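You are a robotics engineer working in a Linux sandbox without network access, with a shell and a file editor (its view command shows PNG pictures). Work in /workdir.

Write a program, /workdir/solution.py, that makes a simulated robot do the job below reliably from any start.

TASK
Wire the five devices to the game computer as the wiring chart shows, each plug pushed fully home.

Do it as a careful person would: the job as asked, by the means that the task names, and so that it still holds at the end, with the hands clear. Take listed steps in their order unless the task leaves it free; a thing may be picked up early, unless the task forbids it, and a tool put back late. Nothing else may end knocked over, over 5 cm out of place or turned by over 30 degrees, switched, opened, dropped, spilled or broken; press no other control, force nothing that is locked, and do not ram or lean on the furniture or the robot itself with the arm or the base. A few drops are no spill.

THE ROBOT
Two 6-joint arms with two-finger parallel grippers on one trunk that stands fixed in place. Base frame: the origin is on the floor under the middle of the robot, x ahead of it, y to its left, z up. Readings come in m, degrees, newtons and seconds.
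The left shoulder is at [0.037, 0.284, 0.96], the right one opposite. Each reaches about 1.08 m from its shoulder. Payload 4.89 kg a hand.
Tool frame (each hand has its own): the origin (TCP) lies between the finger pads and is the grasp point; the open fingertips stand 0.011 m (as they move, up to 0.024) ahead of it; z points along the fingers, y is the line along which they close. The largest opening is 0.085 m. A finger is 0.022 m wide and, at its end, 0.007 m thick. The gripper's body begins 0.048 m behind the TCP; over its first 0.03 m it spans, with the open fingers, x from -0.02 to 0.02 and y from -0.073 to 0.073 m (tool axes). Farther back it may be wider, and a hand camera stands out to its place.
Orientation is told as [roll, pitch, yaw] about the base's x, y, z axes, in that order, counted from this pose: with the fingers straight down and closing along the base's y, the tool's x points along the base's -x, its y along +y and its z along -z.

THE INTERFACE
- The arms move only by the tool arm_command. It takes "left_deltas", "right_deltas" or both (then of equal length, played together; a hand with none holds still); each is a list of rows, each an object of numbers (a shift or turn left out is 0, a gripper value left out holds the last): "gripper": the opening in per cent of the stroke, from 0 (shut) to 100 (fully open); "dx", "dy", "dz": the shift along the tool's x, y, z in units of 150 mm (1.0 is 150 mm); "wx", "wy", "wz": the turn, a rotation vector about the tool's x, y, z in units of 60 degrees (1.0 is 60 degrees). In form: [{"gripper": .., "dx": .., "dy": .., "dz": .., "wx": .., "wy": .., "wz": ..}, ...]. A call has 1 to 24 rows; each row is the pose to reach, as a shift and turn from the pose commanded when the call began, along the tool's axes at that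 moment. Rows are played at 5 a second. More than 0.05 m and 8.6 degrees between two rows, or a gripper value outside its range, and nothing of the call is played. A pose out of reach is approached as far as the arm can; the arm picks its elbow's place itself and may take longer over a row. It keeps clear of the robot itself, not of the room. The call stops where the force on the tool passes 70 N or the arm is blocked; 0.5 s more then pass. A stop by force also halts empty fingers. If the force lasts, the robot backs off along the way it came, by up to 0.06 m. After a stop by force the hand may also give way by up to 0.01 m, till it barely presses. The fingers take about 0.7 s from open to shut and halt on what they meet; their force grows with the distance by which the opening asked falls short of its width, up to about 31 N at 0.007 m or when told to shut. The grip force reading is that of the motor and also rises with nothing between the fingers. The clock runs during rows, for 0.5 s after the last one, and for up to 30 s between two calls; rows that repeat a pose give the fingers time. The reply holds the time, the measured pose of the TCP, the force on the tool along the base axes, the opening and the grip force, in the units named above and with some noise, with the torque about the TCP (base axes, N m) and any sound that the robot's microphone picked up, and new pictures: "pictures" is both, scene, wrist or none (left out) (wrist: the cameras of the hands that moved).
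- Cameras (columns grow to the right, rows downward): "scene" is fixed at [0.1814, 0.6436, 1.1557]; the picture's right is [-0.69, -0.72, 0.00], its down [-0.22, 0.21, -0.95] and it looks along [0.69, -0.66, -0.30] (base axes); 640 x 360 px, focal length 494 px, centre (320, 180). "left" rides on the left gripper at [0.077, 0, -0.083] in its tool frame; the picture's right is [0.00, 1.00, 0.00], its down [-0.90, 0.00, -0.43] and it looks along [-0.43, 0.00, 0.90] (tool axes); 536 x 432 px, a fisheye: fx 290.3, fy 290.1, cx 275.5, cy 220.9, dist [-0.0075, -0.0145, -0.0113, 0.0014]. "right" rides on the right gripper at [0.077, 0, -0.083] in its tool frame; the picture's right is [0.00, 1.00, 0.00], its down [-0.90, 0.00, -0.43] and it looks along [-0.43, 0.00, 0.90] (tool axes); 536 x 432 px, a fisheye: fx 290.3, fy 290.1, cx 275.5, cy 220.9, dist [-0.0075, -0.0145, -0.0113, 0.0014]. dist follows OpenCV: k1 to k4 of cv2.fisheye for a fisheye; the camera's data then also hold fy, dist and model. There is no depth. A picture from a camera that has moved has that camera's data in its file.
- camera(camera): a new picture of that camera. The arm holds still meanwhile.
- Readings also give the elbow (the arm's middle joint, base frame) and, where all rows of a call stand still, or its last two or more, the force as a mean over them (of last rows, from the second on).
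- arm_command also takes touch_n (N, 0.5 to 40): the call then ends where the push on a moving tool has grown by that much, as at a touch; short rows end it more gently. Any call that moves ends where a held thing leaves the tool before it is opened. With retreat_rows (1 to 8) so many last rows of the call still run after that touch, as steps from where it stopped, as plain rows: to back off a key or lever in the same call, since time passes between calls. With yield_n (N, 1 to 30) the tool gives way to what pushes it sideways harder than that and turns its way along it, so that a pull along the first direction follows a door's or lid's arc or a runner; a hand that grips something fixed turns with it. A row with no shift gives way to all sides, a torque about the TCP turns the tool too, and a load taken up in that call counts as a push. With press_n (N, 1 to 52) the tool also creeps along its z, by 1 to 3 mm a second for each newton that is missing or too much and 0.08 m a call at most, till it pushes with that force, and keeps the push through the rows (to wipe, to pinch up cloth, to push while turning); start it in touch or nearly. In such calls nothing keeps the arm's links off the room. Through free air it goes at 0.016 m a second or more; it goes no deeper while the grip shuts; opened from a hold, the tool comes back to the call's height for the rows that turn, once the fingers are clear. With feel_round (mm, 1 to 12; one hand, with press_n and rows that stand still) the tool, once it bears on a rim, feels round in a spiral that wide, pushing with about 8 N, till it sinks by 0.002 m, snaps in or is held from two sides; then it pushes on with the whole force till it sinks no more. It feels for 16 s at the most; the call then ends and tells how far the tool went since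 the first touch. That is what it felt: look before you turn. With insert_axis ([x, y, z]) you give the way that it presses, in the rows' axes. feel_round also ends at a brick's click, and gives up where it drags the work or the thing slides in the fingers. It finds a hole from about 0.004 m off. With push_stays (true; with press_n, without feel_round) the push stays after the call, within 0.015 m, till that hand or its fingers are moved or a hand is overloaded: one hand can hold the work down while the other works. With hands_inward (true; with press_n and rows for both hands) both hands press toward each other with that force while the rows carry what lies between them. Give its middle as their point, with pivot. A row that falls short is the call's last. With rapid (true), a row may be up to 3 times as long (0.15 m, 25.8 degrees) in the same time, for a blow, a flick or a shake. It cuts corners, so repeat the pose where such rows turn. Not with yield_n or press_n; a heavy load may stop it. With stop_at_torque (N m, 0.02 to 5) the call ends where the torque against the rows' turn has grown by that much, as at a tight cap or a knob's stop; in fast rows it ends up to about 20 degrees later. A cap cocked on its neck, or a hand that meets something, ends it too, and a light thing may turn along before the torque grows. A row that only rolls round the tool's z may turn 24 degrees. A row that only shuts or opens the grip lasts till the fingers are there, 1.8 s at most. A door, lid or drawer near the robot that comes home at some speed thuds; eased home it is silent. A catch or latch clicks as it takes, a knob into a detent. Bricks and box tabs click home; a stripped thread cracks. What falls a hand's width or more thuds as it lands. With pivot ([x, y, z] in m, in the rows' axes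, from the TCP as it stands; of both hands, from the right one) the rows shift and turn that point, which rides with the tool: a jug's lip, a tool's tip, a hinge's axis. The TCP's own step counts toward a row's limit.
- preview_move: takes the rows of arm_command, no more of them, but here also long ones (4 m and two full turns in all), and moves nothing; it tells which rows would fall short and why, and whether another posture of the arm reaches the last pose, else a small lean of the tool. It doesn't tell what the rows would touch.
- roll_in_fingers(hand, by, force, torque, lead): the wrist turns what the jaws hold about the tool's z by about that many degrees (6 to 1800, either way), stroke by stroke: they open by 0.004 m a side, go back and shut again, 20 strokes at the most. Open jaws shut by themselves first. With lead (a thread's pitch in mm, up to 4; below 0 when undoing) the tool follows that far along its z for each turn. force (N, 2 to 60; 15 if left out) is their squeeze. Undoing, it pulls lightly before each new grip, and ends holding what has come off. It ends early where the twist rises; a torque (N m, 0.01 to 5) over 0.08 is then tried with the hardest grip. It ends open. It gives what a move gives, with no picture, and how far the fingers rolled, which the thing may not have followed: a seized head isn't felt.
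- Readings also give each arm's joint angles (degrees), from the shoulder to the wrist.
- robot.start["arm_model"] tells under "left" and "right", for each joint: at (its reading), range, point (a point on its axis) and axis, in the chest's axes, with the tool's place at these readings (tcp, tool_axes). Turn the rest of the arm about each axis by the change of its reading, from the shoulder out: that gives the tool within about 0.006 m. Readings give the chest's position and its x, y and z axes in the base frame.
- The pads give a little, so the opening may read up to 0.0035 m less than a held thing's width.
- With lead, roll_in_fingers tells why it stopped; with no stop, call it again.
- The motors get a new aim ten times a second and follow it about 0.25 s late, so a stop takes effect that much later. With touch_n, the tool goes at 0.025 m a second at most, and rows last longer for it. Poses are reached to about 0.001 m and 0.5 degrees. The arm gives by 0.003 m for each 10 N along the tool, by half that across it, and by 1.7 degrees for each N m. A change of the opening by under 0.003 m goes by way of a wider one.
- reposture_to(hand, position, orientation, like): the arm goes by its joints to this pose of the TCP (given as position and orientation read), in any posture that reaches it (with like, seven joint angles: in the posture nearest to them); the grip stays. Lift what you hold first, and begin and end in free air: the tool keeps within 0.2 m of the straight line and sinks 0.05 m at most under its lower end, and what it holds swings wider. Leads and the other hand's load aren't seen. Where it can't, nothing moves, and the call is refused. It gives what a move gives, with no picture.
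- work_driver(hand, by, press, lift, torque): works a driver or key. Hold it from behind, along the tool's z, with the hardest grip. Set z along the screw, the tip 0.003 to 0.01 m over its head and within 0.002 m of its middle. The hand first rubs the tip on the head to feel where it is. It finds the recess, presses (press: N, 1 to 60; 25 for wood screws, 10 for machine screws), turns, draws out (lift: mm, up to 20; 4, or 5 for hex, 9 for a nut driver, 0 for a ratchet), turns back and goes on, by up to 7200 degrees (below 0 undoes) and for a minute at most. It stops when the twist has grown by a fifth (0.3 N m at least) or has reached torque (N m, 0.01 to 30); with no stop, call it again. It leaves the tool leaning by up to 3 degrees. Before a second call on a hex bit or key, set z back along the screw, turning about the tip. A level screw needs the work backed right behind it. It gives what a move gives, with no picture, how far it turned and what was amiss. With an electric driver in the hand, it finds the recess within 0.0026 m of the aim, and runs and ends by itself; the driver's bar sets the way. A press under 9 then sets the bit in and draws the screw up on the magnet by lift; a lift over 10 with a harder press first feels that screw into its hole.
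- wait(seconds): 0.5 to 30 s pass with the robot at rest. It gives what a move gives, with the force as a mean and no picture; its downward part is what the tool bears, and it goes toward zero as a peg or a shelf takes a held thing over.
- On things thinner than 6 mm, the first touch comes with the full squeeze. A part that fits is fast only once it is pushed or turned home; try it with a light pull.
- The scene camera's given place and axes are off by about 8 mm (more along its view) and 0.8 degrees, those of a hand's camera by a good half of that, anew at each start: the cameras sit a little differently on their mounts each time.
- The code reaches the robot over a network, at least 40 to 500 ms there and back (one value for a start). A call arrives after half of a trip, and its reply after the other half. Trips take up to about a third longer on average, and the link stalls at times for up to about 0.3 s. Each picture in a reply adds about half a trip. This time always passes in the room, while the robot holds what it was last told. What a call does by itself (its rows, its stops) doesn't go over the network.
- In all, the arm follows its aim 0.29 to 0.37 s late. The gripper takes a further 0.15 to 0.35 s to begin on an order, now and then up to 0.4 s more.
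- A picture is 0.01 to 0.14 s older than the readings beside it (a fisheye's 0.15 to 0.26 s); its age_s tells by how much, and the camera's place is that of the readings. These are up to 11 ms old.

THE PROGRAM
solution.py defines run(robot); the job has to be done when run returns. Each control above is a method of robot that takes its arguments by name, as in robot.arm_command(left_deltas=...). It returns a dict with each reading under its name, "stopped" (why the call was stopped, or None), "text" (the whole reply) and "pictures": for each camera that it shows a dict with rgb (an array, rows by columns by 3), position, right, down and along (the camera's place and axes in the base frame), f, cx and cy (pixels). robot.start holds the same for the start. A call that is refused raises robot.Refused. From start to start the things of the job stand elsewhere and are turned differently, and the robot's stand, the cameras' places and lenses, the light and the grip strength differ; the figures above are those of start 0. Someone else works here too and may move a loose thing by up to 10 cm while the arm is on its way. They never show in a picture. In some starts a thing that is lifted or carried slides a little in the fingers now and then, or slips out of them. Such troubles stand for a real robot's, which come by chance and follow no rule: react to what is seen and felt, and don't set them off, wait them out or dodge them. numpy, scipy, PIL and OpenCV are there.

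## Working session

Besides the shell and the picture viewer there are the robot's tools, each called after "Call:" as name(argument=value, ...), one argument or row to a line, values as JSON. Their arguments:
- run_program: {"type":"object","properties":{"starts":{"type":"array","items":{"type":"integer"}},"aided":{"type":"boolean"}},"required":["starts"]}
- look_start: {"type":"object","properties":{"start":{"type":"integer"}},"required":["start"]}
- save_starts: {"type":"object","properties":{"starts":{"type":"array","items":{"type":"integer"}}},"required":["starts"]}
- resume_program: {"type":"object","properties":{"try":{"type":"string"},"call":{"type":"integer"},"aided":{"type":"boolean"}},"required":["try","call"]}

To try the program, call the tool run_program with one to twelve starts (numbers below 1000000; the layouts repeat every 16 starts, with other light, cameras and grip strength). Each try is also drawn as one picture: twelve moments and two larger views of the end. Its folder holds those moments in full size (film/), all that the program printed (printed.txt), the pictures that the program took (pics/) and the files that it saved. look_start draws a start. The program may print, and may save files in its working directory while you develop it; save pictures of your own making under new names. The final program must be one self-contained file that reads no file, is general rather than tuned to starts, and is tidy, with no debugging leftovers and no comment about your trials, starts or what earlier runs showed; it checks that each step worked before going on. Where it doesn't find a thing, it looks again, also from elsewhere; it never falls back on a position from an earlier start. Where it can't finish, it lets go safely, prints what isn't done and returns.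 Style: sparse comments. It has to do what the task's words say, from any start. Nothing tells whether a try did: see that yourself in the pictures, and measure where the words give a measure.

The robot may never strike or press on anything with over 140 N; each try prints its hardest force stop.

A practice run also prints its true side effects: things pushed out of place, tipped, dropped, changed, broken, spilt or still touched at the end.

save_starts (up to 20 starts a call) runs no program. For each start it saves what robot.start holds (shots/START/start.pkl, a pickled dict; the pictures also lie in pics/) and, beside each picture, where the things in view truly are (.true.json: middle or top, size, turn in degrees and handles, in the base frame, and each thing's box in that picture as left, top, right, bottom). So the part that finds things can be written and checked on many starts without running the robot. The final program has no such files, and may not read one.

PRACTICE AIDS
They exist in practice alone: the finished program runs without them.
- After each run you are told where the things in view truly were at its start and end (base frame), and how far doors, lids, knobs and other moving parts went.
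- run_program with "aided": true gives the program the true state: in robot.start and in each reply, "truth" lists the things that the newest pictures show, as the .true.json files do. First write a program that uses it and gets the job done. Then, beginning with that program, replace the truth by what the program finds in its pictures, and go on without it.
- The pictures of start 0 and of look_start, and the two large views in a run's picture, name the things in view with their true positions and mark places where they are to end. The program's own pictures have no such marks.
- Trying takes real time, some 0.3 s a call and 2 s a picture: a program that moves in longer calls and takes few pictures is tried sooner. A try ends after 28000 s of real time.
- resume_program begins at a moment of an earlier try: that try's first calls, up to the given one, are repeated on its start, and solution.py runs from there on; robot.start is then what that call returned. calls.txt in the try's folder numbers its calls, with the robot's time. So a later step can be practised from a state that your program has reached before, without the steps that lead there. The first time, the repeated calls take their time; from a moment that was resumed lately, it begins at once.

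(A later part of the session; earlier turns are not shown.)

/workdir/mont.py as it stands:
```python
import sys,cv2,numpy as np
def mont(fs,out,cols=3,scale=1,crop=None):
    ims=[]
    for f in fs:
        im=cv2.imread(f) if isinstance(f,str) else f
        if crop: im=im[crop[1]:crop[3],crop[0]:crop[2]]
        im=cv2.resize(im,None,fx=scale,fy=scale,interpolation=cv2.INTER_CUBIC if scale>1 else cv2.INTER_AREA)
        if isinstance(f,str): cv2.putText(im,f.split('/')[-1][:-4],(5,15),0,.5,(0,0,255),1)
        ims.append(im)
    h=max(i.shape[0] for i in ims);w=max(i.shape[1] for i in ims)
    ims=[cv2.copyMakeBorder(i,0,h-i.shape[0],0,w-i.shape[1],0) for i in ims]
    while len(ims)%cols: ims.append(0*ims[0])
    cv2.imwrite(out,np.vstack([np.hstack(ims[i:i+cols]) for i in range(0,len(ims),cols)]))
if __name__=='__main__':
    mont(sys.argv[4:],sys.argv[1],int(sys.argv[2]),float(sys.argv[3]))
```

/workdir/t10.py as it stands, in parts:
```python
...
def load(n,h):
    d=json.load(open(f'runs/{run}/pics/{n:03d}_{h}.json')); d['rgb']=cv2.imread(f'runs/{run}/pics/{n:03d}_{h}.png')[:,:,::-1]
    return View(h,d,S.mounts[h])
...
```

```bash
cd /workdir && cat src/c_plugs.py src/d_rig.py src/dbg.py; cat t9.py; echo ------; cat t10.py; echo -----; cat lib.py
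```

```text
BOOT = 10 * MM


def ring(x, radius, count=24):
    angle = np.arange(count) * 2 * np.pi / count
    return np.stack([np.full(count, x), radius * np.cos(angle), radius * np.sin(angle)], axis=1)


def block(x0, x1, width, height, is_round):
    if is_round:
        return np.vstack([ring(x0, width / 2), ring(x1, width / 2)])
    return np.array(list(itertools.product((x0, x1), (-width / 2, width / 2), (-height / 2, height / 2))))


@dataclass
class Plug:
    """A plug's pose: the middle of its body, and axes with x toward the tip and y across its width.

    fringe is how many pixels of its colour the finger pads mirror on either side.
    """
    colour: str
    middle: np.ndarray
    axes: np.ndarray
    score: float = 0.0
    fringe: float = 0.0

    @property
    def kind(self):
        return KINDS[self.colour]

    @property
    def yaw(self):
        return np.arctan2(self.axes[1, 0], self.axes[0, 0])

    @property
    def tip(self):
        return self.middle + self.axes[:, 0] * (self.kind.body / 2 + self.kind.tip) * MM

    def place(self, points):
        return self.middle + points @ self.axes.T

    def moved(self, step):
        return replace(self, middle=self.middle + step[:3], axes=turn(step[3:6]) @ self.axes,
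                       fringe=self.fringe + step[6])

    def reversed(self):
        return replace(self, axes=self.axes * (-1, -1, 1))

    def rolled(self):
        return replace(self, axes=self.axes @ turn([np.pi / 2, 0.0, 0.0]))

    def seen_from(self, pose):
        return replace(self, middle=(self.middle - pose.place) @ pose.axes, axes=pose.axes.T @ self.axes)

    def carried_by(self, pose):
        return replace(self, middle=pose.to_base(self.middle), axes=pose.axes @ self.axes)

    def body_points(self, inset=0.0):
        k = self.kind
        half = k.body / 2 * MM - inset
        return block(-half, half, k.width * MM - 2 * inset, k.height * MM - 2 * inset, k.round)

    def boot_points(self):
        rear = -self.kind.body / 2 * MM
        return np.vstack([ring(rear, 3.6 * MM, 8), ring(rear - BOOT, 2.7 * MM, 8)])

    def tip_points(self):
        k = self.kind
        width, height = (np.array(k.hole) - 2.2) * MM
        return block(k.body / 2 * MM, (k.body / 2 + k.tip) * MM, width, height, k.round)

    def hull(self, view, points):
        return cv2.convexHull(view.project(self.place(points)).astype(np.float32))

    def covers(self, view, *parts):
        """The pixels that these parts of the plug fill."""
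        pixels = np.zeros(view.labels.shape, np.uint8)
        for part in parts:
            cv2.fillConvexPoly(pixels, np.round(self.hull(view, part) * 8).astype(np.int32), 1, shift=3)
        return pixels > 0


def silhouette(view, plug, spacing=1.5):
    """Points round the body's outline in plug axes, and their outward normals in the picture."""
    points = plug.body_points(plug.kind.bevel * MM)
    pixels = view.project(plug.place(points))
    order = cv2.convexHull(pixels.astype(np.float32), returnPoints=False).ravel()
    order = np.append(order, order[0])
    along = np.r_[0.0, np.cumsum(np.linalg.norm(np.diff(pixels[order], axis=0), axis=1))]
    at = np.arange(0.3, along[-1], spacing)
    side = np.searchsorted(along, at) - 1
    share = ((at - along[side]) / (along[side + 1] - along[side]))[:, None]
    rim = points[order[side]] * (1 - share) + points[order[side + 1]] * share
    normals = unit(pixels[order[side + 1]] - pixels[order[side]])[:, ::-1] * [1, -1]
    outward = np.sum(normals * (view.project(plug.place(rim)) - pixels.mean(axis=0)), axis=1)
    return rim, normals * np.sign(outward)[:, None]


def outline_pixels(view, plug, rim, normals):
    points = plug.place(rim)
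    swell = plug.kind.bevel * MM * view.focal[0] / np.linalg.norm(points - view.frame()[0], axis=1)
    return view.project(points) + normals * (swell + plug.fringe * (abs(normals[:, 0]) > 0.8))[:, None]


def colour_edges(view, colour, pixels, normals, reach):
    """How far along each normal the colour ends, and where such an edge was found."""
    step = 0.25
    offsets = np.arange(-reach - 3, reach + 3.01, step)
    profile = view.sample(pixels[:, None] + offsets[None, :, None] * normals[:, None], mode=cv2.INTER_CUBIC)
    own = classify(profile, 10) == COLOURS.index(colour)
    gap, rows = int(2.5 / step), np.arange(len(pixels))
    at = np.arange(gap + 1, len(offsets) - gap - 1)
    ends = own[:, at] & ~own[:, at + 1] & own[:, at - gap // 2] & ~own[:, at + gap]
    rough = at[np.argmin(np.where(ends, abs(offsets[at]), np.inf), axis=1)]
    window = profile[rows[:, None], rough[:, None] + np.arange(-gap, gap + 1)]
    # Splitting off the background's hue keeps shadows from shifting the edge.
    inner, outer = window[:, :2].mean(axis=1), window[:, -2:].mean(axis=1)
    outer = unit(outer + GREY * 0.1)
    way = unit(inner - outer * np.sum(inner * outer, axis=1, keepdims=True))
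    fall = np.maximum(-np.diff(np.einsum("nsc,nc->ns", window, way), axis=1), 0.0) ** 2
    fine = (fall @ (np.arange(-gap, gap) + 0.5)) / np.maximum(fall.sum(axis=1), 1e-9)
    return offsets[rough] + fine * step, ends.any(axis=1) & view.shows(pixels)


def edge_marks(view, plug, reach):
    """Outline points of the plug's body with the edge pixels that the picture has for them."""
    rim, normals = silhouette(view, plug)
    pixels = outline_pixels(view, plug, rim, normals)
    shift, found = colour_edges(view, plug.colour, pixels, normals, reach)
    free = np.ones(len(rim), bool)
    parts = [plug.boot_points()]
    if (view.frame()[0] - plug.middle) @ plug.axes[:, 0] > plug.kind.body / 2 * MM:
        parts.append(plug.tip_points())
    for part in parts:
        hull = plug.hull(view, part)
        free &= np.array([cv2.pointPolygonTest(hull, tuple(p), True) < -1.5 for p in pixels.tolist()])
    keep = free & found
    return rim[keep], normals[keep], (pixels + normals * shift[:, None])[keep], max(free.sum(), 1)


def fit_plug(views, plug, prior, reaches=(7, 5, 3, 2, 2)):
    """Fits the plug's outline to the pictures; prior(plug) gives what else is expected, in sigmas."""
    for reach in reaches:
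        marks = [(view, *edge_marks(view, plug, reach)) for view in views]
        if sum(len(m[1]) for m in marks) < 8:
            return replace(plug, score=0.0)

        def gaps(trial):
            return np.concatenate([np.sum((outline_pixels(view, trial, rim, normals) - edge) * normals, axis=1)
                                   for view, rim, normals, edge, _ in marks])

        def misfit(step):
            trial = plug.moved(step)
            width = 0.25 * reach
            gap = gaps(trial)
            return np.concatenate([gap / np.sqrt(1 + (gap / width) ** 2), prior(trial)])

        plug = plug.moved(least_squares(misfit, np.zeros(7), x_scale=[MM] * 3 + [0.05] * 3 + [1], max_nfev=6).x)
    plug.score = np.sum(abs(gaps(plug)) < 1.0) / sum(m[-1] for m in marks)
    return plug


def rest_height(plug):
    """How high the body's middle is when it rests on a flat top with these axes."""
    return -(plug.body_points() @ plug.axes[2]).min()


def lying_prior(table, start, slack=1.0):
    def prior(plug):
        spin = rotvec(plug.axes @ start.axes.T) @ start.axes[:, 0]
        loose = 1.0 if plug.kind.round else slack
        return np.array([(plug.middle[2] - rest_height(plug) - table) / (0.7 * MM * slack),
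                         plug.axes[2, 0] / np.radians(1.5 * slack), spin / np.radians(2.0 * loose),
                         plug.fringe / 0.02])
    return prior


def near_prior(start, shift_mm, turn_degrees, fringe):
    """Keeps a plug near start; the sigmas are along and about start's own axes."""
    def prior(plug):
        return np.r_[(plug.middle - start.middle) @ start.axes / MM / shift_mm,
                     np.degrees(rotvec(plug.axes @ start.axes.T) @ start.axes) / turn_degrees,
                     (plug.fringe - start.fringe) / fringe]
    return prior


def lying_plug(colour, middle, yaw, roll, table):
    plug = Plug(colour, np.array(middle, float), turn(UP * yaw) @ turn([roll, 0.0, 0.0]))
    plug.middle[2] = table + rest_height(plug)
    return plug


def likeness(view, plug):
    """How well the picture bears out this plug, up to 1, and how surely its cord is at the rear."""
    half = plug.kind.body / 2 * MM
    lead_out = np.vstack([ring(-half, 3.6 * MM, 8), ring(-half - 1.8 * BOOT, 2 * MM, 8)])
    hulls = [plug.hull(view, part) for part in (plug.body_points(0.3 * MM), lead_out, -lead_out)]
    if not view.shows(hulls[0].reshape(-1, 2), 1).all():
        return 0.0, 0.0
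    margin = max(2, round(2.5 * MM * view.focal[0] / np.linalg.norm(plug.middle - view.frame()[0])))
    corners = np.vstack(hulls).reshape(-1, 2)
    low = np.maximum(corners.min(axis=0).astype(int) - margin - 1, 0)
    high = np.minimum(corners.max(axis=0).astype(int) + margin + 2, view.size)
    labels = view.labels[low[1]:high[1], low[0]:high[0]]
    own = labels == COLOURS.index(plug.colour)
    unhidden = own | (labels >= BARE)
    body, tail, nose = (cv2.fillConvexPoly(np.zeros(own.shape, np.uint8), np.round((hull - low) * 8).astype(np.int32),
                                           1, shift=3) for hull in hulls)
    halo = cv2.dilate(body, cv2.getStructuringElement(cv2.MORPH_ELLIPSE, (2 * margin + 1,) * 2)) > (body | tail)

    def share(part):
        return (own & part).sum() / max((unhidden & part).sum(), 0.7 * part.sum(), 1)

    corded = share(tail > body) - share(nose > body)
    return 0.8 * share(body > 0) + 0.25 * corded - 1.2 * (own & halo).sum() / body.sum(), corded


def plug_blobs(view, colour, table):
    """Where this colour is thicker than a cord, taken as lying on the table."""
    mask = cv2.morphologyEx(view.mask(colour), cv2.MORPH_CLOSE, np.ones((3, 3), np.uint8))
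    span = int(4 * MM * view.focal[0] / (view.frame()[0][2] - table)) * 2 + 1
    bridged = cv2.morphologyEx(mask, cv2.MORPH_CLOSE, cv2.getStructuringElement(cv2.MORPH_ELLIPSE, (span, span)))
    mask |= bridged & cv2.dilate(view.foreign(colour), np.ones((3, 3), np.uint8))
    depth = cv2.distanceTransform(mask, cv2.DIST_L2, 5)
    pixels = np.argwhere(depth > 2)[:, ::-1]
    pixels = pixels[view.rays(pixels)[:, 2] < -0.25]
    places = view.onto_plane(pixels, UP * (table + 6 * MM), UP)
    scale = np.linalg.norm(places - view.frame()[0], axis=1) / view.focal[0]
    thick = (depth[pixels[:, 1], pixels[:, 0]] - 0.5) * scale > 3.7 * MM
    core = np.zeros_like(mask)
    core[pixels[thick, 1], pixels[thick, 0]] = 1
    count, parts = cv2.connectedComponents(core)
    part = parts[pixels[:, 1], pixels[:, 0]]
    blobs = [places[part == k] for k in range(1, count)]
    return [b.mean(axis=0) for b in blobs if len(b) >= 4 and np.ptp(b, axis=0).max() < 0.06]


def read_plug(view, colour, middle, table):
    """The best reading of a plug lying near middle, flat or on its side."""
    readings = []
    for roll in (0.0,) if KINDS[colour].round else (0.0, np.pi / 2):
        guesses = [lying_plug(colour, middle + heading(yaw) * 1.5 * MM, yaw, roll, table)
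                   for yaw in np.radians(np.arange(0, 360, 15))]
        guess = max(guesses, key=lambda guess: likeness(view, guess)[0])
        for guess in (guess, guess.reversed()):
            plug = fit_plug([view], guess, lying_prior(table, guess), (6, 4, 2))
            plug.score = 0.75 * likeness(view, plug)[0] + 0.25 * plug.score - (0.1 if roll else 0.0)
            readings.append(plug)
        if max(plug.score for plug in readings) > 0.8:
            break
    return max(readings, key=lambda plug: plug.score)
CAMERA_PLACE = np.array([0.077, 0.0, -0.083])
CAMERA_LOOK = unit(np.array([-0.4325, 0.0, 0.9016]))
STROKE = 0.085


class Mishap(Exception):
    """A step did not go as planned."""


@dataclass
class Pose:
    place: np.ndarray
    axes: np.ndarray

    def shifted(self, by):
        return Pose(self.place + by, self.axes)

    def to_base(self, points):
        return self.place + points @ self.axes.T

    def angles(self):
        return Rotation.from_matrix(self.axes @ FINGERS_DOWN).as_euler("xyz")

    @staticmethod
    def from_angles(place, angles):
        return Pose(np.array(place, float), Rotation.from_euler("xyz", angles).as_matrix() @ FINGERS_DOWN)

    @staticmethod
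    def looking_at(target, distance, axes):
        return Pose(target - axes @ (CAMERA_PLACE + distance * CAMERA_LOOK), axes)


def steps_between(start, goal, step):
    swing = np.linalg.norm(goal.angles() - start.angles())
    return max(np.linalg.norm(goal.place - start.place) / step, swing / np.radians(7.0))


def between(start, goal, count):
    """Poses from start to goal; going by angles, the wrist never turns across its stop."""
    a, b = start.angles(), goal.angles()
    return [Pose.from_angles(start.place + (goal.place - start.place) * s, a + (b - a) * s)
            for s in np.arange(1, count + 1) / count]


def row(start, goal):
    shift = start.axes.T @ (goal.place - start.place) / 0.15
    swing = rotvec(start.axes.T @ goal.axes) / np.radians(60.0)
    return dict(zip(("dx", "dy", "dz", "wx", "wy", "wz"), map(float, np.r_[shift, swing])))


def heard(reply, sound):
    return any(line.startswith("heard") and sound in line for line in reply["text"].splitlines())


class Rig:
    """The two arms, moved by poses in the base frame."""

    def __init__(self, robot):
        self.robot = robot
        self.state = dict(robot.start)
        self.mounts = {hand: np.zeros(6) for hand in HANDS}
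        self.aim = {hand: self.pose(hand) for hand in HANDS}
        self.shut = dict.fromkeys(HANDS, False)
        self.popped = False

    def pose(self, hand):
        return Pose.from_angles(self.state[hand + "_position"], np.radians(self.state[hand + "_orientation"]))

    def width(self, hand):
        return self.state[hand + "_grip_width"]

    def play(self, paths, opening=None, look=False, **options):
        """One call through the given poses; returns its reply."""
        grip = {} if opening is None else {"gripper": float(np.clip(100 * opening / STROKE, 0, 100))}
        rows = {hand + "_deltas": [{**row(self.aim[hand], pose), **grip} for pose in path]
                for hand, path in paths.items()}
        try:
            reply = self.robot.arm_command(**rows, **options, pictures="wrist" if look else "none")
        except self.robot.Refused as refusal:
            raise Mishap(refusal) from refusal
        self.state.update(reply)
        self.popped |= heard(reply, "pop")
        self.shut.update({} if opening is None else dict.fromkeys(paths, opening == 0))
        for hand, path in paths.items():
            now = self.pose(hand)
            astray = reply["stopped"] or "press_n" in options or steps_between(now, path[-1], 0.02) > 0.4
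            log('   call', '%.1f' % reply['time'], hand, len(path), 'err', mm(now.place - path[-1].place), dg(rotvec(now.axes @ path[-1].axes.T)), 'F', reply[hand + '_force'], 'w', mm(self.width(hand)), options, reply['stopped'] or '', [l for l in reply['text'].splitlines() if l.startswith('heard') or 'first touch' in l or 'short' in l] or '')  #D
            # Rows count from the commanded pose, which is not told; the readings keep our copy true.
            self.aim[hand] = now if astray else between(path[-1], now, 5)[0]
        return reply

    def follow(self, paths, opening=None, look=False):
        """Goes through the poses, which must be in free air; returns the views, if asked for."""
        count = max(len(path) for path in paths.values()) + (3 if look else 0)
        paths = {hand: path + path[-1:] * (count - len(path)) for hand, path in paths.items()}
        cuts = np.linspace(0, count, -(-count // 24) + 1).astype(int)
        for first, last in zip(cuts, cuts[1:]):
            reply = self.play({h: path[first:last] for h, path in paths.items()}, opening, look and last == count)
            if reply["stopped"]:
                raise Mishap(reply["stopped"])
            if any(steps_between(self.pose(h), path[last - 1], 0.02) > 0.6 for h, path in paths.items()):
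                raise Mishap("the arm fell short of its aim")
        return {hand: View(hand, reply["pictures"][hand], self.mounts[hand]) for hand in paths} if look else {}

    def route(self, hand, goals, step=0.035):
        path, start = [], self.aim[hand]
        for goal in goals:
            path += between(start, goal, int(steps_between(start, goal, step)) + 1)
            start = goal
        return path

    def go(self, hand, *goals, opening=None, look=False, step=0.035):
        return self.follow({hand: self.route(hand, goals, step)}, opening, look).get(hand)

    def look(self, hand):
        return View(hand, self.robot.camera(camera=hand)["pictures"][hand], self.mounts[hand])

    def grip(self, hand, opening):
        self.play({hand: [self.aim[hand]]}, opening)

    def lower(self, hand, goal):
        """Comes down gently to goal; returns by how much a touch kept it from there."""
        self.play({hand: self.route(hand, [goal], 0.01)}, touch_n=14)
        return self.pose(hand).place[2] - goal.place[2]

    def press(self, hand, way, force, **options):
        """Pushes along way; tells whether something snapped in."""
        reply = self.play({hand: [self.aim[hand]] * 10}, press_n=force,
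                          insert_axis=(way @ self.aim[hand].axes).tolist(), **options)
        return heard(reply, "snap") or heard(reply, "click")
import sys, time, pickle
_LOG = open('out.txt', 'w', buffering=1)
def log(*a): print(*a, file=_LOG)
def mm(x): return np.round(np.asarray(x) * 1000, 1).tolist()
def dg(x): return np.round(np.degrees(x), 1).tolist()
_N = [0]
def draw(v, pl, name, scale=4, r=60):
    c = np.clip(v.project(pl.middle), 0, 535); x0, y0 = int(c[0]) - r, int(c[1]) - r
    im = cv2.getRectSubPix(np.clip(v.rgb, 0, 255).astype(np.uint8)[:, :, ::-1].copy(), (2 * r + 1, 2 * r + 1), (x0 + r, min(y0 + r, 431)))
    im = cv2.resize(im, None, fx=scale, fy=scale, interpolation=cv2.INTER_CUBIC)
    f = lambda u: np.round((np.asarray(u).reshape(-1, 2) - (x0, y0) + .5) * scale - .5).astype(np.int32)
    rim, n = silhouette(v, pl)
    for u in f(outline_pixels(v, pl, rim, n)): cv2.circle(im, tuple(u.tolist()), 1, (255, 255, 255), -1)
    for u in f(edge_marks(v, pl, 2)[2]): cv2.circle(im, tuple(u.tolist()), 1, (0, 0, 0), -1)
    for P in (pl.boot_points(), pl.tip_points()): cv2.polylines(im, [f(pl.hull(v, P))], True, (255, 255, 0), 1)
    cv2.putText(im, '%.2f' % pl.score, (3, 30), 0, .5, (255, 255, 255), 1)
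    _N[0] += 1
    cv2.imwrite('d%03d_%s.png' % (_N[0], name), im)


from lib import *
for run in ['006_start0']+[f'004_start{s}' for s in [1,4,6,9,13]]+['007_start16','007_start20']:
    t=time.time(); V,S=calib(run); print(run,mm(S.places['yellow','computer']),len(S.sightings),'%.1fs'%(time.time()-t))
    job=Job(None,S); job.look_over=lambda *a: V[12:14] if run.startswith('007') else V[:4]
    t=time.time(); s=job.next_step(); print('->',s.plug.colour,s.socket,s.by_cord,'%.1fs'%(time.time()-t))
    if s.stuck is not None or not s.grasp.fit_to_insert:
        c,g=set_down(job.bench,job.views,s.grasp.hand,s.grasp.pose,None if s.by_cord else squared(s.plug.seen_from(s.grasp.pose)),s.stuck); print('down',c,mm(job.bench.local(g.place)))
------
from lib import *
import json
run='014_start62'
V,S=calib(run)
def load(n,h):
    d=json.load(open(f'runs/{run}/pics/{n:03d}_{h}.json')); d['rgb']=cv2.imread(f'runs/{run}/pics/{n:03d}_{h}.png')[:,:,::-1]
    return View(h,d,S.mounts[h])
for n,seated in ((60,'blue purple red'),(75,'blue purple red'),(90,'blue purple red yellow'),(178,'blue purple red yellow')):
    job=Job(None,S); job.look_over=lambda *a: [load(n,h) for h in HANDS]
    job.bench.seated={(c,'computer') for c in seated.split()}
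    t=time.time(); s=job.next_step(); print(n,'->',s.plug.colour,s.socket,s.by_cord,mm(job.bench.local(s.grasp.pose.place)),'%.1fs'%(time.time()-t))
    if s.stuck is not None or not s.grasp.fit_to_insert:
        c,g=set_down(job.bench,job.views,s.grasp.hand,s.grasp.pose,None if s.by_cord else squared(s.plug.seen_from(s.grasp.pose)),s.stuck); print('down',c,mm(job.bench.local(g.place)))
-----
import os,sys,time
from common import *
for f in 'a_base b_sockets c_plugs d_rig e_plan f_job'.split():
    exec(compile(open(f'/workdir/src/{f}.py').read(),f'src/{f}.py','exec'))
def log(*a): print(*a)
def mm(x): return np.round(np.asarray(x) * 1000, 1).tolist()
def dg(x): return np.round(np.degrees(x), 1).tolist()
def draw(*a,**k): pass
def calib(run,n=12):
    mounts={h:np.zeros(6) for h in HANDS}
    P=pics(run); V=[View(h,p,mounts[h]) for h,p in P]
    for v,(h,p) in zip(V,P): v.name=p['name']
    S=Sockets(mounts); assert S.identify(V[:4])
    for k in range(4,min(n,len(V)),2):
        for v in V[k:k+2]: S.note(v,10*MM)
        S.adjust()
    return V,S
```

```bash
cd /workdir && grep -E "^(loose|STEP|put down|MISHAP|PUSH|hover|clicked)" runs/015_start63/out.txt | cut -c1-260 | head -150
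```

```text
loose {'green': [([27.4, 76.7], -95.0, 0.96, ''), ([-5.0, 448.6], 87.8, 0.96, '')], 'red': [([84.8, 360.5], 75.7, 0.94, ''), ([187.7, 2.4], -108.6, 0.94, '')], 'yellow': [([123.4, 10.4], -78.1, 0.95, ''), ([201.6, 366.2], 98.0, 0.92, '')], 'purple': [([63.3, -
STEP blue None right cord
hover [30.9, -125.8, 7.4] 86.4 pitch -0.6 0.95  grasp 2.7 [40.4, -178.6, 26.7] [-0.0, -28.0, 38.4] 20.0 False
put down 0.8 [110.3, -248.7, 27.4] [0.1, -28.0, 38.4]
loose {'green': [([27.7, 77.1], -93.5, 0.95, ''), ([-4.5, 448.8], 87.6, 0.93, '')], 'red': [([85.2, 360.7], 75.8, 0.95, ''), ([187.9, 2.9], -109.2, 0.92, '')], 'yellow': [([201.9, 366.5], 98.3, 0.93, ''), ([123.7, 10.9], -77.9, 0.94, '')], 'purple': [([77.1, -
STEP green None left cord
hover [27.8, 75.6, 5.8] -94.4 pitch 0.0 0.95  grasp 3.4 [46.8, 209.4, 26.3] [-0.0, -15.0, -36.4] 20.0 False
put down 0.9 [147.0, 259.4, 27.0] [0.0, -15.0, -36.4]
loose {'green': [([65.3, 146.5], -62.1, 0.9, ''), ([0.8, 441.7], 62.2, 0.92, '')], 'red': [([86.4, 361.1], 73.6, 0.94, ''), ([187.9, 2.7], -108.8, 0.93, '')], 'yellow': [([123.6, 10.6], -77.7, 0.94, ''), ([201.7, 366.4], 98.2, 0.9, '')], 'purple': [([77.0, -10
STEP yellow ('yellow', 'computer') left 
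hover [122.9, 9.4, 5.9] -78.6 pitch -0.0 0.98  grasp 0.0 [124.9, 18.9, 26.2] [0.0, -13.0, -78.6] 25.9 True
clicked True 12.2
loose {'green': [([0.6, 441.9], 62.3, 0.94, ''), ([65.7, 145.5], -61.3, 0.86, '')], 'red': [([86.3, 361.3], 74.2, 0.94, ''), ([188.9, 2.4], -105.5, 0.91, '')], 'yellow': [([190.5, 302.1], 100.0, 0.92, '')], 'purple': [([77.2, -107.7], 72.2, 0.94, ''), ([55.2, 
STEP red ('red', 'computer') left 
hover [188.8, 2.2, 6.6] -106.1 pitch -1.1 1.00  grasp 0.0 [186.1, 11.5, 26.2] [0.0, -13.0, -106.1] 29.8 True
clicked True 10.0
loose {'green': [([0.7, 441.8], 63.7, 0.95, ''), ([65.4, 145.1], -56.7, 0.89, '')], 'red': [([86.5, 361.1], 74.4, 0.96, '')], 'yellow': [([189.9, 297.3], 101.9, 0.93, '')], 'purple': [([77.0, -107.5], 71.6, 0.93, ''), ([55.2, -474.0], -72.0, 0.91, '')], 'blue'
STEP green ('green', 'computer') left 
hover [65.1, 144.0, 5.6] -56.7 pitch 0.0 1.00  grasp 0.0 [70.4, 152.1, 26.2] [-0.0, -13.0, -56.7] 24.9 True
clicked True 17.1
loose {'green': [([36.2, 388.9], 68.4, 0.94, '')], 'red': [([86.3, 360.5], 74.1, 0.94, '')], 'yellow': [([189.7, 296.7], 101.8, 0.91, '')], 'purple': [([77.1, -107.5], 72.0, 0.93, ''), ([55.3, -473.7], -71.4, 0.9, '')], 'blue': [([89.7, -191.5], 70.4, 0.97, ''
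STEP purple ('purple', 'computer') right 
hover [78.3, -107.8, 7.4] 73.1 pitch -0.6 1.00  grasp 0.0 [81.1, -117.1, 26.2] [0.0, -13.0, 73.1] 34.1 True
clicked True 7.6
loose {'green': [([36.2, 389.3], 68.7, 0.96, '')], 'red': [([86.3, 360.9], 74.2, 0.94, '')], 'yellow': [([189.7, 296.8], 101.9, 0.93, '')], 'purple': [([80.2, -374.1], -77.6, 0.95, '')], 'blue': [([75.8, -92.0], 82.1, 0.88, ''), ([51.3, -464.9], -75.9, 0.81, '
STEP blue None right 
hover [51.0, -464.9, 7.3] -78.6 pitch -0.4 1.00  grasp 0.0 [52.9, -455.4, 26.2] [0.0, -13.0, -78.6] 28.8 False
put down 2.3 [82.5, -595.5, 27.3] [0.0, -13.0, -78.6]
loose {'green': [([36.5, 389.1], 69.0, 0.95, '')], 'red': [([86.5, 360.9], 74.0, 0.94, '')], 'yellow': [([189.8, 297.0], 101.9, 0.91, '')], 'purple': [([96.9, -389.7], -120.4, 0.92, '')], 'blue': [([46.9, -188.2], 68.9, 0.9, ''), ([81.0, -563.8], -97.1, 0.83, 
STEP blue None right cord
hover [46.6, -186.6, 7.1] 69.5 pitch 0.2 0.87  grasp 4.4 [54.3, -218.4, 26.3] [-0.0, -15.0, 37.7] 20.0 False
MISHAP a finger came down on something
loose {'green': [([36.3, 389.3], 68.1, 0.95, '')], 'red': [([86.3, 361.0], 74.5, 0.94, '')], 'yellow': [([189.8, 297.0], 101.7, 0.93, '')], 'purple': [([96.6, -388.9], -120.7, 0.91, '')], 'blue': [([47.0, -186.1], 67.2, 0.93, ''), ([80.6, -564.2], -96.9, 0.81,
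STEP blue None right cord
hover [47.0, -186.1, 6.9] 67.2 pitch 0.0 0.93  grasp 3.2 [86.5, -423.9, 24.8] [0.0, -3.0, -69.5] 20.0 False
put down 3.9 [166.1, -554.1, 25.6] [-0.1, -3.0, -69.5]
PUSH HOME ('yellow', 'computer') -2.0
PUSH HOME ('red', 'computer') -1.0
PUSH HOME ('green', 'computer') -1.5
loose {'green': [([36.8, 388.5], 66.9, 0.95, '')], 'red': [([86.7, 360.1], 75.9, 0.95, '')], 'yellow': [([188.6, 291.1], 101.6, 0.92, '')], 'purple': [([25.9, -101.7], 123.8, 0.94, ''), ([150.7, -456.9], -119.0, 0.86, '')], 'blue': [([77.6, -335.4], 31.1, 0.88
STEP purple None right cord
hover [25.9, -101.7, 6.0] 123.8 pitch -0.0 0.94  grasp 2.0 [76.1, -213.9, 24.8] [0.0, -3.0, 42.8] 20.0 False
put down 0.5 [135.6, -244.3, 25.6] [-0.0, -3.1, 42.9]
loose {'green': [([36.7, 388.5], 66.4, 0.92, '')], 'red': [([86.7, 360.2], 75.7, 0.96, '')], 'yellow': [([188.7, 291.1], 101.7, 0.92, '')], 'purple': [([144.5, -487.9], -110.5, 0.99, ''), ([65.1, -130.2], 108.8, 0.94, '')], 'blue': [([95.8, -350.4], 44.7, 0.92
STEP purple None right cord
hover [65.1, -130.2, 5.9] 108.8 pitch 0.0 0.94  grasp 1.2 [72.0, -201.5, 24.8] [0.0, -3.0, 55.2] 20.0 False
put down 0.3 [92.0, -231.7, 25.5] [0.0, -3.0, 55.2]
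loose {'green': [([36.9, 388.5], 66.4, 0.93, '')], 'red': [([86.8, 360.2], 75.8, 0.96, '')], 'yellow': [([188.8, 291.1], 101.6, 0.92, '')], 'purple': [([146.5, -489.1], -111.3, 0.97, ''), ([66.4, -131.9], 115.4, 0.94, '')], 'blue': [([96.9, -350.5], 44.3, 0.88
STEP purple None right cord
hover [66.4, -131.2, 6.1] 115.2 pitch -0.1 0.75  grasp 1.4 [76.2, -214.0, 24.8] [0.0, -3.0, 38.7] 20.0 False
put down 0.3 [96.2, -244.0, 25.6] [-0.0, -3.1, 38.7]
loose {'green': [([36.8, 388.5], 66.5, 0.93, '')], 'red': [([86.8, 360.1], 75.6, 0.96, '')], 'yellow': [([188.5, 291.5], 102.1, 0.93, '')], 'purple': [([146.6, -489.7], -112.0, 0.99, ''), ([52.7, -139.3], 106.5, 0.93, '')], 'blue': [([98.0, -350.4], 44.1, 0.87
STEP purple None right cord
hover [52.7, -139.3, 5.9] 106.5 pitch 0.1 0.93  grasp 1.3 [74.6, -218.5, 24.8] [0.0, -3.0, 32.9] 20.0 False
put down 0.3 [94.7, -248.6, 25.5] [0.0, -3.0, 33.0]
loose {'green': [([36.8, 388.5], 67.1, 0.94, '')], 'red': [([86.7, 360.2], 75.9, 0.96, '')], 'yellow': [([188.8, 291.3], 101.8, 0.94, '')], 'purple': [([146.9, -490.5], -112.8, 1.01, ''), ([42.9, -153.4], 97.4, 0.94, '')], 'blue': [([99.2, -350.2], 50.4, 0.81,
STEP purple None right cord
hover [42.9, -153.4, 5.9] 97.4 pitch 0.0 0.94  grasp 1.4 [78.3, -227.9, 24.8] [0.0, -3.0, 27.9] 20.0 False
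put down 0.3 [108.1, -257.9, 25.5] [-0.0, -3.0, 27.9]
loose {'green': [([37.1, 388.4], 66.4, 0.94, '')], 'red': [([87.0, 360.2], 76.0, 0.96, '')], 'yellow': [([188.8, 291.1], 101.7, 0.94, '')], 'purple': [([148.0, -492.5], -113.8, 0.98, ''), ([45.5, -146.2], 102.8, 0.94, '')], 'blue': [([97.7, -355.1], 47.0, 0.87
STEP purple None right cord
hover [45.5, -146.2, 5.9] 102.8 pitch 0.1 0.94  grasp 1.4 [77.5, -226.0, 24.8] [0.0, -3.0, 24.8] 20.0 False
put down 0.3 [107.5, -256.0, 25.5] [0.0, -3.0, 24.8]
loose {'green': [([36.8, 388.5], 66.9, 0.95, '')], 'red': [([86.7, 360.2], 76.2, 0.96, '')], 'yellow': [([188.6, 291.4], 102.0, 0.95, '')], 'purple': [([148.7, -492.2], -115.1, 0.97, ''), ([46.6, -156.8], 96.3, 0.92, '')], 'blue': [([100.5, -351.9], 46.4, 0.88
STEP purple None right cord
hover [46.6, -156.8, 5.9] 96.3 pitch 0.1 0.92  grasp 1.3 [76.1, -226.6, 24.8] [-0.0, -3.0, 35.1] 20.0 False
put down 0.3 [96.2, -256.8, 25.6] [-0.0, -3.0, 35.1]
loose {'green': [([36.7, 388.4], 65.9, 0.92, '')], 'red': [([86.6, 360.3], 75.9, 0.95, '')], 'yellow': [([188.4, 291.3], 101.7, 0.93, '')], 'purple': [([147.3, -492.6], -114.2, 0.93, ''), ([36.6, -153.1], 96.5, 0.93, '')], 'blue': [([99.0, -354.8], 44.6, 0.9, 
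STEP blue ('blue', 'computer') right 
hover [97.8, -351.0, 7.1] 40.7 pitch 0.0 0.70  grasp 2.1 [103.9, -352.8, 26.6] [0.0, -19.0, 16.7] 41.4 True
MISHAP the plug lay on its side
loose {'green': [([37.0, 388.6], 66.1, 0.95, '')], 'red': [([86.9, 360.3], 76.0, 0.95, '')], 'yellow': [([188.7, 291.3], 101.5, 0.92, '')], 'purple': [([170.1, -485.4], -119.7, 0.91, ''), ([35.0, -149.7], 101.0, 0.93, '')], 'blue': [([115.7, -346.1], 47.2, 0.8
STEP blue ('blue', 'computer') right 
hover [116.2, -335.1, 7.1] 56.4 pitch 0.3 0.38  grasp 4.7 [118.5, -348.6, 26.2] [0.0, -13.0, 80.4] 45.5 True
clicked False 10.1
PUSH HOME ('yellow', 'computer') 0.5
PUSH HOME ('red', 'computer') -1.5
PUSH HOME ('green', 'computer') -0.5
loose {'green': [([36.3, 389.0], 68.0, 0.96, '')], 'red': [([86.5, 360.3], 75.7, 0.94, '')], 'yellow': [([188.7, 291.0], 101.7, 0.93, '')], 'purple': [([18.6, -113.4], 106.6, 0.94, ''), ([140.9, -447.5], -88.0, 0.85, '')], 'blue': [([33.5, -66.8], 42.1, 0.9, '
STEP blue ('blue', 'computer') right 
hover [34.0, -67.2, 7.9] 42.6 pitch -1.0 1.00  grasp 3.7 [45.2, -77.5, 26.7] [0.0, -25.0, 42.6] 29.0 True
clicked True 13.1
loose {'green': [([36.6, 388.9], 68.5, 0.94, '')], 'red': [([86.5, 360.3], 75.3, 0.93, '')], 'yellow': [([188.7, 291.1], 101.9, 0.94, '')], 'purple': [([17.1, -114.5], 105.4, 0.95, ''), ([140.6, -447.6], -87.2, 0.81, '')], 'blue': [([125.7, -411.2], -81.6, 0.8
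STEP purple None right cord
hover [17.0, -114.1, 6.3] 105.0 pitch -0.4 0.94  grasp 1.9 [68.8, -197.6, 24.8] [0.0, -3.0, 0.0] 20.0 False
put down 0.9 [108.7, -307.7, 25.6] [-0.0, -3.0, 0.0]
loose {'green': [([36.7, 389.0], 68.6, 0.95, '')], 'red': [([86.6, 360.3], 75.9, 0.94, '')], 'yellow': [([188.8, 290.9], 101.8, 0.93, '')], 'purple': [([41.4, -232.7], 94.9, 0.91, ''), ([159.1, -554.8], -78.3, 0.86, '')], 'blue': [([129.1, -406.0], -82.2, 0.8,
STEP purple None right cord
hover [41.4, -232.7, 5.9] 94.9 pitch -0.0 0.91  grasp 1.1 [65.7, -293.0, 24.8] [-0.0, -3.0, 41.2] 20.0 False
put down 0.3 [95.7, -313.4, 25.6] [0.0, -3.0, 41.2]
loose {'green': [([36.2, 389.5], 68.7, 0.96, '')], 'red': [([86.3, 360.7], 75.4, 0.93, '')], 'yellow': [([188.6, 291.4], 101.6, 0.93, '')], 'purple': [([59.9, -257.4], 80.9, 0.92, ''), ([160.8, -572.0], -71.9, 0.83, '')], 'blue': [([129.1, -406.2], -82.8, 0.83
STEP purple ('purple', 'computer') right 
hover [60.7, -256.4, 6.6] 80.7 pitch 0.4 1.00  grasp 1.5 [66.0, -264.5, 26.2] [0.0, -13.0, 56.7] 47.4 True
clicked True 8.9
loose {'green': [([36.0, 389.0], 68.8, 0.95, '')], 'red': [([86.1, 360.4], 75.9, 0.94, '')], 'yellow': [([188.3, 291.0], 101.6, 0.91, '')], 'purple': [([201.3, -280.5], -88.7, 0.92, '')], 'blue': [([129.2, -406.3], -82.5, 0.82, '')]}
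STEP yellow ('yellow', 'device') left 
hover [189.5, 292.1, 5.5] 101.6 pitch 0.0 1.00  grasp 0.0 [187.5, 282.7, 26.2] [0.0, -13.0, 101.6] 25.9 True
clicked True 13.2
loose {'green': [([36.4, 389.0], 68.7, 0.95, '')], 'red': [([86.4, 360.4], 75.2, 0.94, '')], 'purple': [([201.3, -280.4], -88.7, 0.92, '')], 'blue': [([129.3, -406.2], -82.6, 0.81, '')]}
STEP red ('red', 'device') left 
hover [87.4, 360.5, 5.8] 75.8 pitch -0.7 1.00  grasp 0.5 [89.8, 351.1, 26.2] [0.0, -13.0, 75.8] 29.8 True
clicked True 11.7
loose {'green': [([50.8, 366.9], 68.6, 0.94, '')], 'purple': [([201.2, -280.1], -89.3, 0.93, '')], 'blue': [([129.4, -405.8], -83.1, 0.79, '')]}
STEP green ('green', 'device') left 
hover [51.4, 367.2, 6.2] 68.5 pitch 0.4 1.00  grasp 1.2 [59.7, 354.5, 26.7] [0.0, -25.0, 56.5] 30.7 True
clicked True 16.3
loose {'purple': [([201.3, -280.2], -88.9, 0.92, '')], 'blue': [([129.4, -405.8], -82.9, 0.81, '')]}
STEP blue ('blue', 'device') right 
hover [129.2, -406.2, 7.7] -85.1 pitch -0.2 1.00  grasp 0.0 [130.0, -396.6, 26.2] [0.0, -13.0, -85.1] 29.4 True
clicked True 14.6
loose {'purple': [([201.2, -280.1], -89.2, 0.94, '')]}
STEP purple ('purple', 'device') right 
hover [200.3, -280.7, 6.2] -89.0 pitch -0.8 1.00  grasp 0.0 [200.5, -271.0, 26.2] [0.0, -13.0, -89.0] 33.9 True
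clicked True 9.4
PUSH HOME ('blue', 'computer') -1.0
PUSH HOME ('yellow', 'computer') 1.0
PUSH HOME ('red', 'computer') -1.0
PUSH HOME ('green', 'computer') 1.0
```

```bash
cd /workdir && ls; ls shots | head -30; python3 - <<'E'
import json,glob
for s in sorted(glob.glob('shots/*'))[:17]:
    f=glob.glob(s+'/**/*scene*.true.json',recursive=True)
    if not f: continue
    d=json.load(open(f[0]))
    if s.endswith('/0') or s==sorted(glob.glob('shots/*'))[0]:
        print(json.dumps(d)[:3000])
    break
E
```

```text
__pycache__
build.sh
common.py
lib.py
mk.py
mont.py
pics
runs
shots
solution.py
src
src_before_edit
start0
t1.pkl
t1.py
t10.py
t11.py
t12.py
t13.py
t14.py
t15.py
t16.py
t2.py
t3.py
t4.py
t5.py
t6.py
t7.py
t8.py
t9.py
v
0
1
10
11
12
13
14
15
2
3
4
5
6
7
8
9
{"time_s": 0.0, "things": [{"name": "green lead", "centre": [0.854, 0.208, 0.743], "corners": [[0.876, 0.372, 0.746], [0.853, 0.045, 0.746], [0.853, 0.045, 0.746], [0.876, 0.372, 0.746]], "top_z": 0.746, "box": [149, 238, 311, 292]}, {"name": "green plug", "centre": [0.852, 0.021, 0.746], "size": [0.012, 0.012, 0.052], "yaw": 176.0, "tilt": 90, "foot_top_z": [0.74, 0.753], "box": [309, 230, 330, 240]}, {"name": "green plug", "centre": [0.877, 0.396, 0.746], "size": [0.012, 0.012, 0.052], "yaw": -4.0, "tilt": 90, "foot_top_z": [0.74, 0.753], "box": [115, 290, 150, 304]}, {"name": "red lead", "centre": [0.794, 0.183, 0.743], "corners": [[0.802, 0.347, 0.745], [0.785, 0.02, 0.745], [0.785, 0.02, 0.745], [0.802, 0.347, 0.745]], "top_z": 0.746, "box": [186, 245, 345, 305]}, {"name": "red plug", "centre": [0.784, -0.002, 0.745], "size": [0.017, 0.011, 0.047], "yaw": 177.0, "tilt": 90, "foot_top_z": [0.74, 0.751], "box": [343, 236, 363, 247]}, {"name": "red plug", "centre": [0.803, 0.369, 0.745], "size": [0.017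, 0.011, 0.047], "yaw": -3.0, "tilt": 90, "foot_top_z": [0.74, 0.751], "box": [155, 302, 187, 319]}, {"name": "yellow lead", "centre": [0.712, 0.095, 0.743], "corners": [[0.7, 0.258, 0.746], [0.7, 0.258, 0.746], [0.724, -0.069, 0.746], [0.724, -0.069, 0.746]], "top_z": 0.746, "box": [274, 241, 400, 309]}, {"name": "yellow plug", "centre": [0.725, -0.09, 0.746], "size": [0.013, 0.013, 0.048], "yaw": -176.0, "tilt": 90, "foot_top_z": [0.74, 0.753], "box": [397, 232, 412, 243]}, {"name": "yellow plug", "centre": [0.699, 0.28, 0.746], "size": [0.013, 0.013, 0.048], "yaw": 4.0, "tilt": 90, "foot_top_z": [0.74, 0.753], "box": [249, 307, 276, 324]}, {"name": "purple lead", "centre": [0.838, -0.31, 0.743], "corners": [[0.815, -0.148, 0.746], [0.815, -0.148, 0.746], [0.861, -0.472, 0.746], [0.861, -0.472, 0.746]], "top_z": 0.746, "box": [387, 182, 453, 217]}, {"name": "purple plug", "centre": [0.812, -0.126, 0.746], "size": [0.021, 0.012, 0.047], "yaw": 8.0, "tilt": 90, "foot_top_z": [0.74, 0.752], "box": [374, 216, 390, 226]}, {"name": "purple plug", "centre": [0.864, -0.494, 0.746], "size": [0.021, 0.012, 0.047], "yaw": -172.0, "tilt": 90, "foot_top_z": [0.74, 0.752], "box": [450, 176, 461, 184]}, {"name": "blue lead", "centre": [0.777, -0.316, 0.743], "corners": [[0.769, -0.152, 0.747], [0.769, -0.152, 0.747], [0.784, -0.479, 0.747], [0.784, -0.479, 0.747]], "top_z": 0.747, "box": [406, 187, 480, 222]}, {"name": "blue plug", "centre": [0.768, -0.128, 0.747], "size": [0.016, 0.014, 0.051], "yaw": 3.0, "tilt": 90, "foot_top_z": [0.74, 0.754], "box": [390, 220, 408, 232]}, {"name": "blue plug", "centre": [0.785, -0.503, 0.747], "size": [0.016, 0.014, 0.051], "yaw": -177.0, "tilt": 90, "foot_top_z": [0.74, 0.754], "box": [478, 182, 490, 190]}]}
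```

```bash
cd /workdir && ls runs/015_start63 | head -20; ls runs/015_start63/pics | tail -8; grep -c . runs/015_start63/calls.txt
```

```text
calls.txt
d001_hover.png
d002_held.png
d003_held.png
d004_hover.png
d005_held.png
d006_held.png
d007_hover.png
d008_held.png
d009_held.png
d010_hover.png
d011_held.png
d012_held.png
d013_hover.png
d014_held.png
d015_hover.png
d016_hover.png
d017_held.png
d018_held.png
d019_hover.png
461_left.json
461_left.png
469_left.json
469_left.png
477_left.json
477_left.png
477_right.json
477_right.png
421
```

```bash
cd /workdir && ls runs/015_start63/film runs/015_start63/*.png | grep -v "/d0" | head -30; ls runs/015_start63/pics | grep png | tr '\n' ' ' | cut -c1-1500
```

```text
runs/015_start63/film.png

runs/015_start63/film:
00_0s.png
01_43s.png
02_87s.png
03_130s.png
04_190s.png
05_270s.png
06_380s.png
07_532s.png
08_729s.png
09_855s.png
10_1013s.png
11_1130s.png
000_left.png 000_right.png 000_scene.png 001_left.png 001_right.png 002_left.png 002_right.png 004_left.png 004_right.png 005_left.png 005_right.png 007_left.png 007_right.png 008_left.png 008_right.png 010_left.png 010_right.png 013_right.png 025_left.png 025_right.png 028_left.png 040_left.png 040_right.png 043_left.png 048_left.png 049_left.png 056_left.png 056_right.png 060_left.png 065_left.png 066_left.png 073_left.png 073_right.png 076_left.png 080_left.png 081_left.png 089_left.png 089_right.png 092_right.png 096_right.png 097_right.png 104_left.png 104_right.png 106_right.png 111_right.png 118_left.png 118_right.png 120_right.png 126_left.png 126_right.png 129_right.png 139_left.png 139_right.png 140_left.png 140_right.png 142_right.png 152_left.png 161_left.png 168_left.png 168_right.png 170_left.png 170_right.png 171_left.png 171_right.png 173_right.png 183_left.png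 183_right.png 184_left.png 184_right.png 185_left.png 185_right.png 188_right.png 198_left.png 198_right.png 199_left.png 199_right.png 200_left.png 200_right.png 202_right.png 212_left.png 212_right.png 213_left.png 213_right.png 214_left.png 214_right.png 217_right.png 226_left.png 226_right.png 227_left.png 227_right.png 228_left.png 228_right.png 231_right.png 240_left.png 240_right.png 242_left.png 242_right.png 243_left.png 243_right.png 245_right.png 255_left.png 255_right.png 256_left.png 256_right.png 257_left.png 257_right.png 259_right.png 269_left.png 269_right.png 270_left.png 270_right.png
```

View /workdir/start0/pics/000_scene.png

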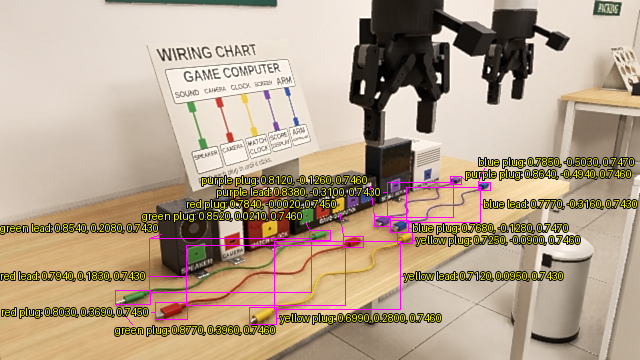

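```bash
cd /workdir && python3 mont.py v/b.png 3 0.9 runs/015_start63/pics/{010_left,010_right,126_right,140_right,170_right,170_left}.png
```

```text
(no output)
```

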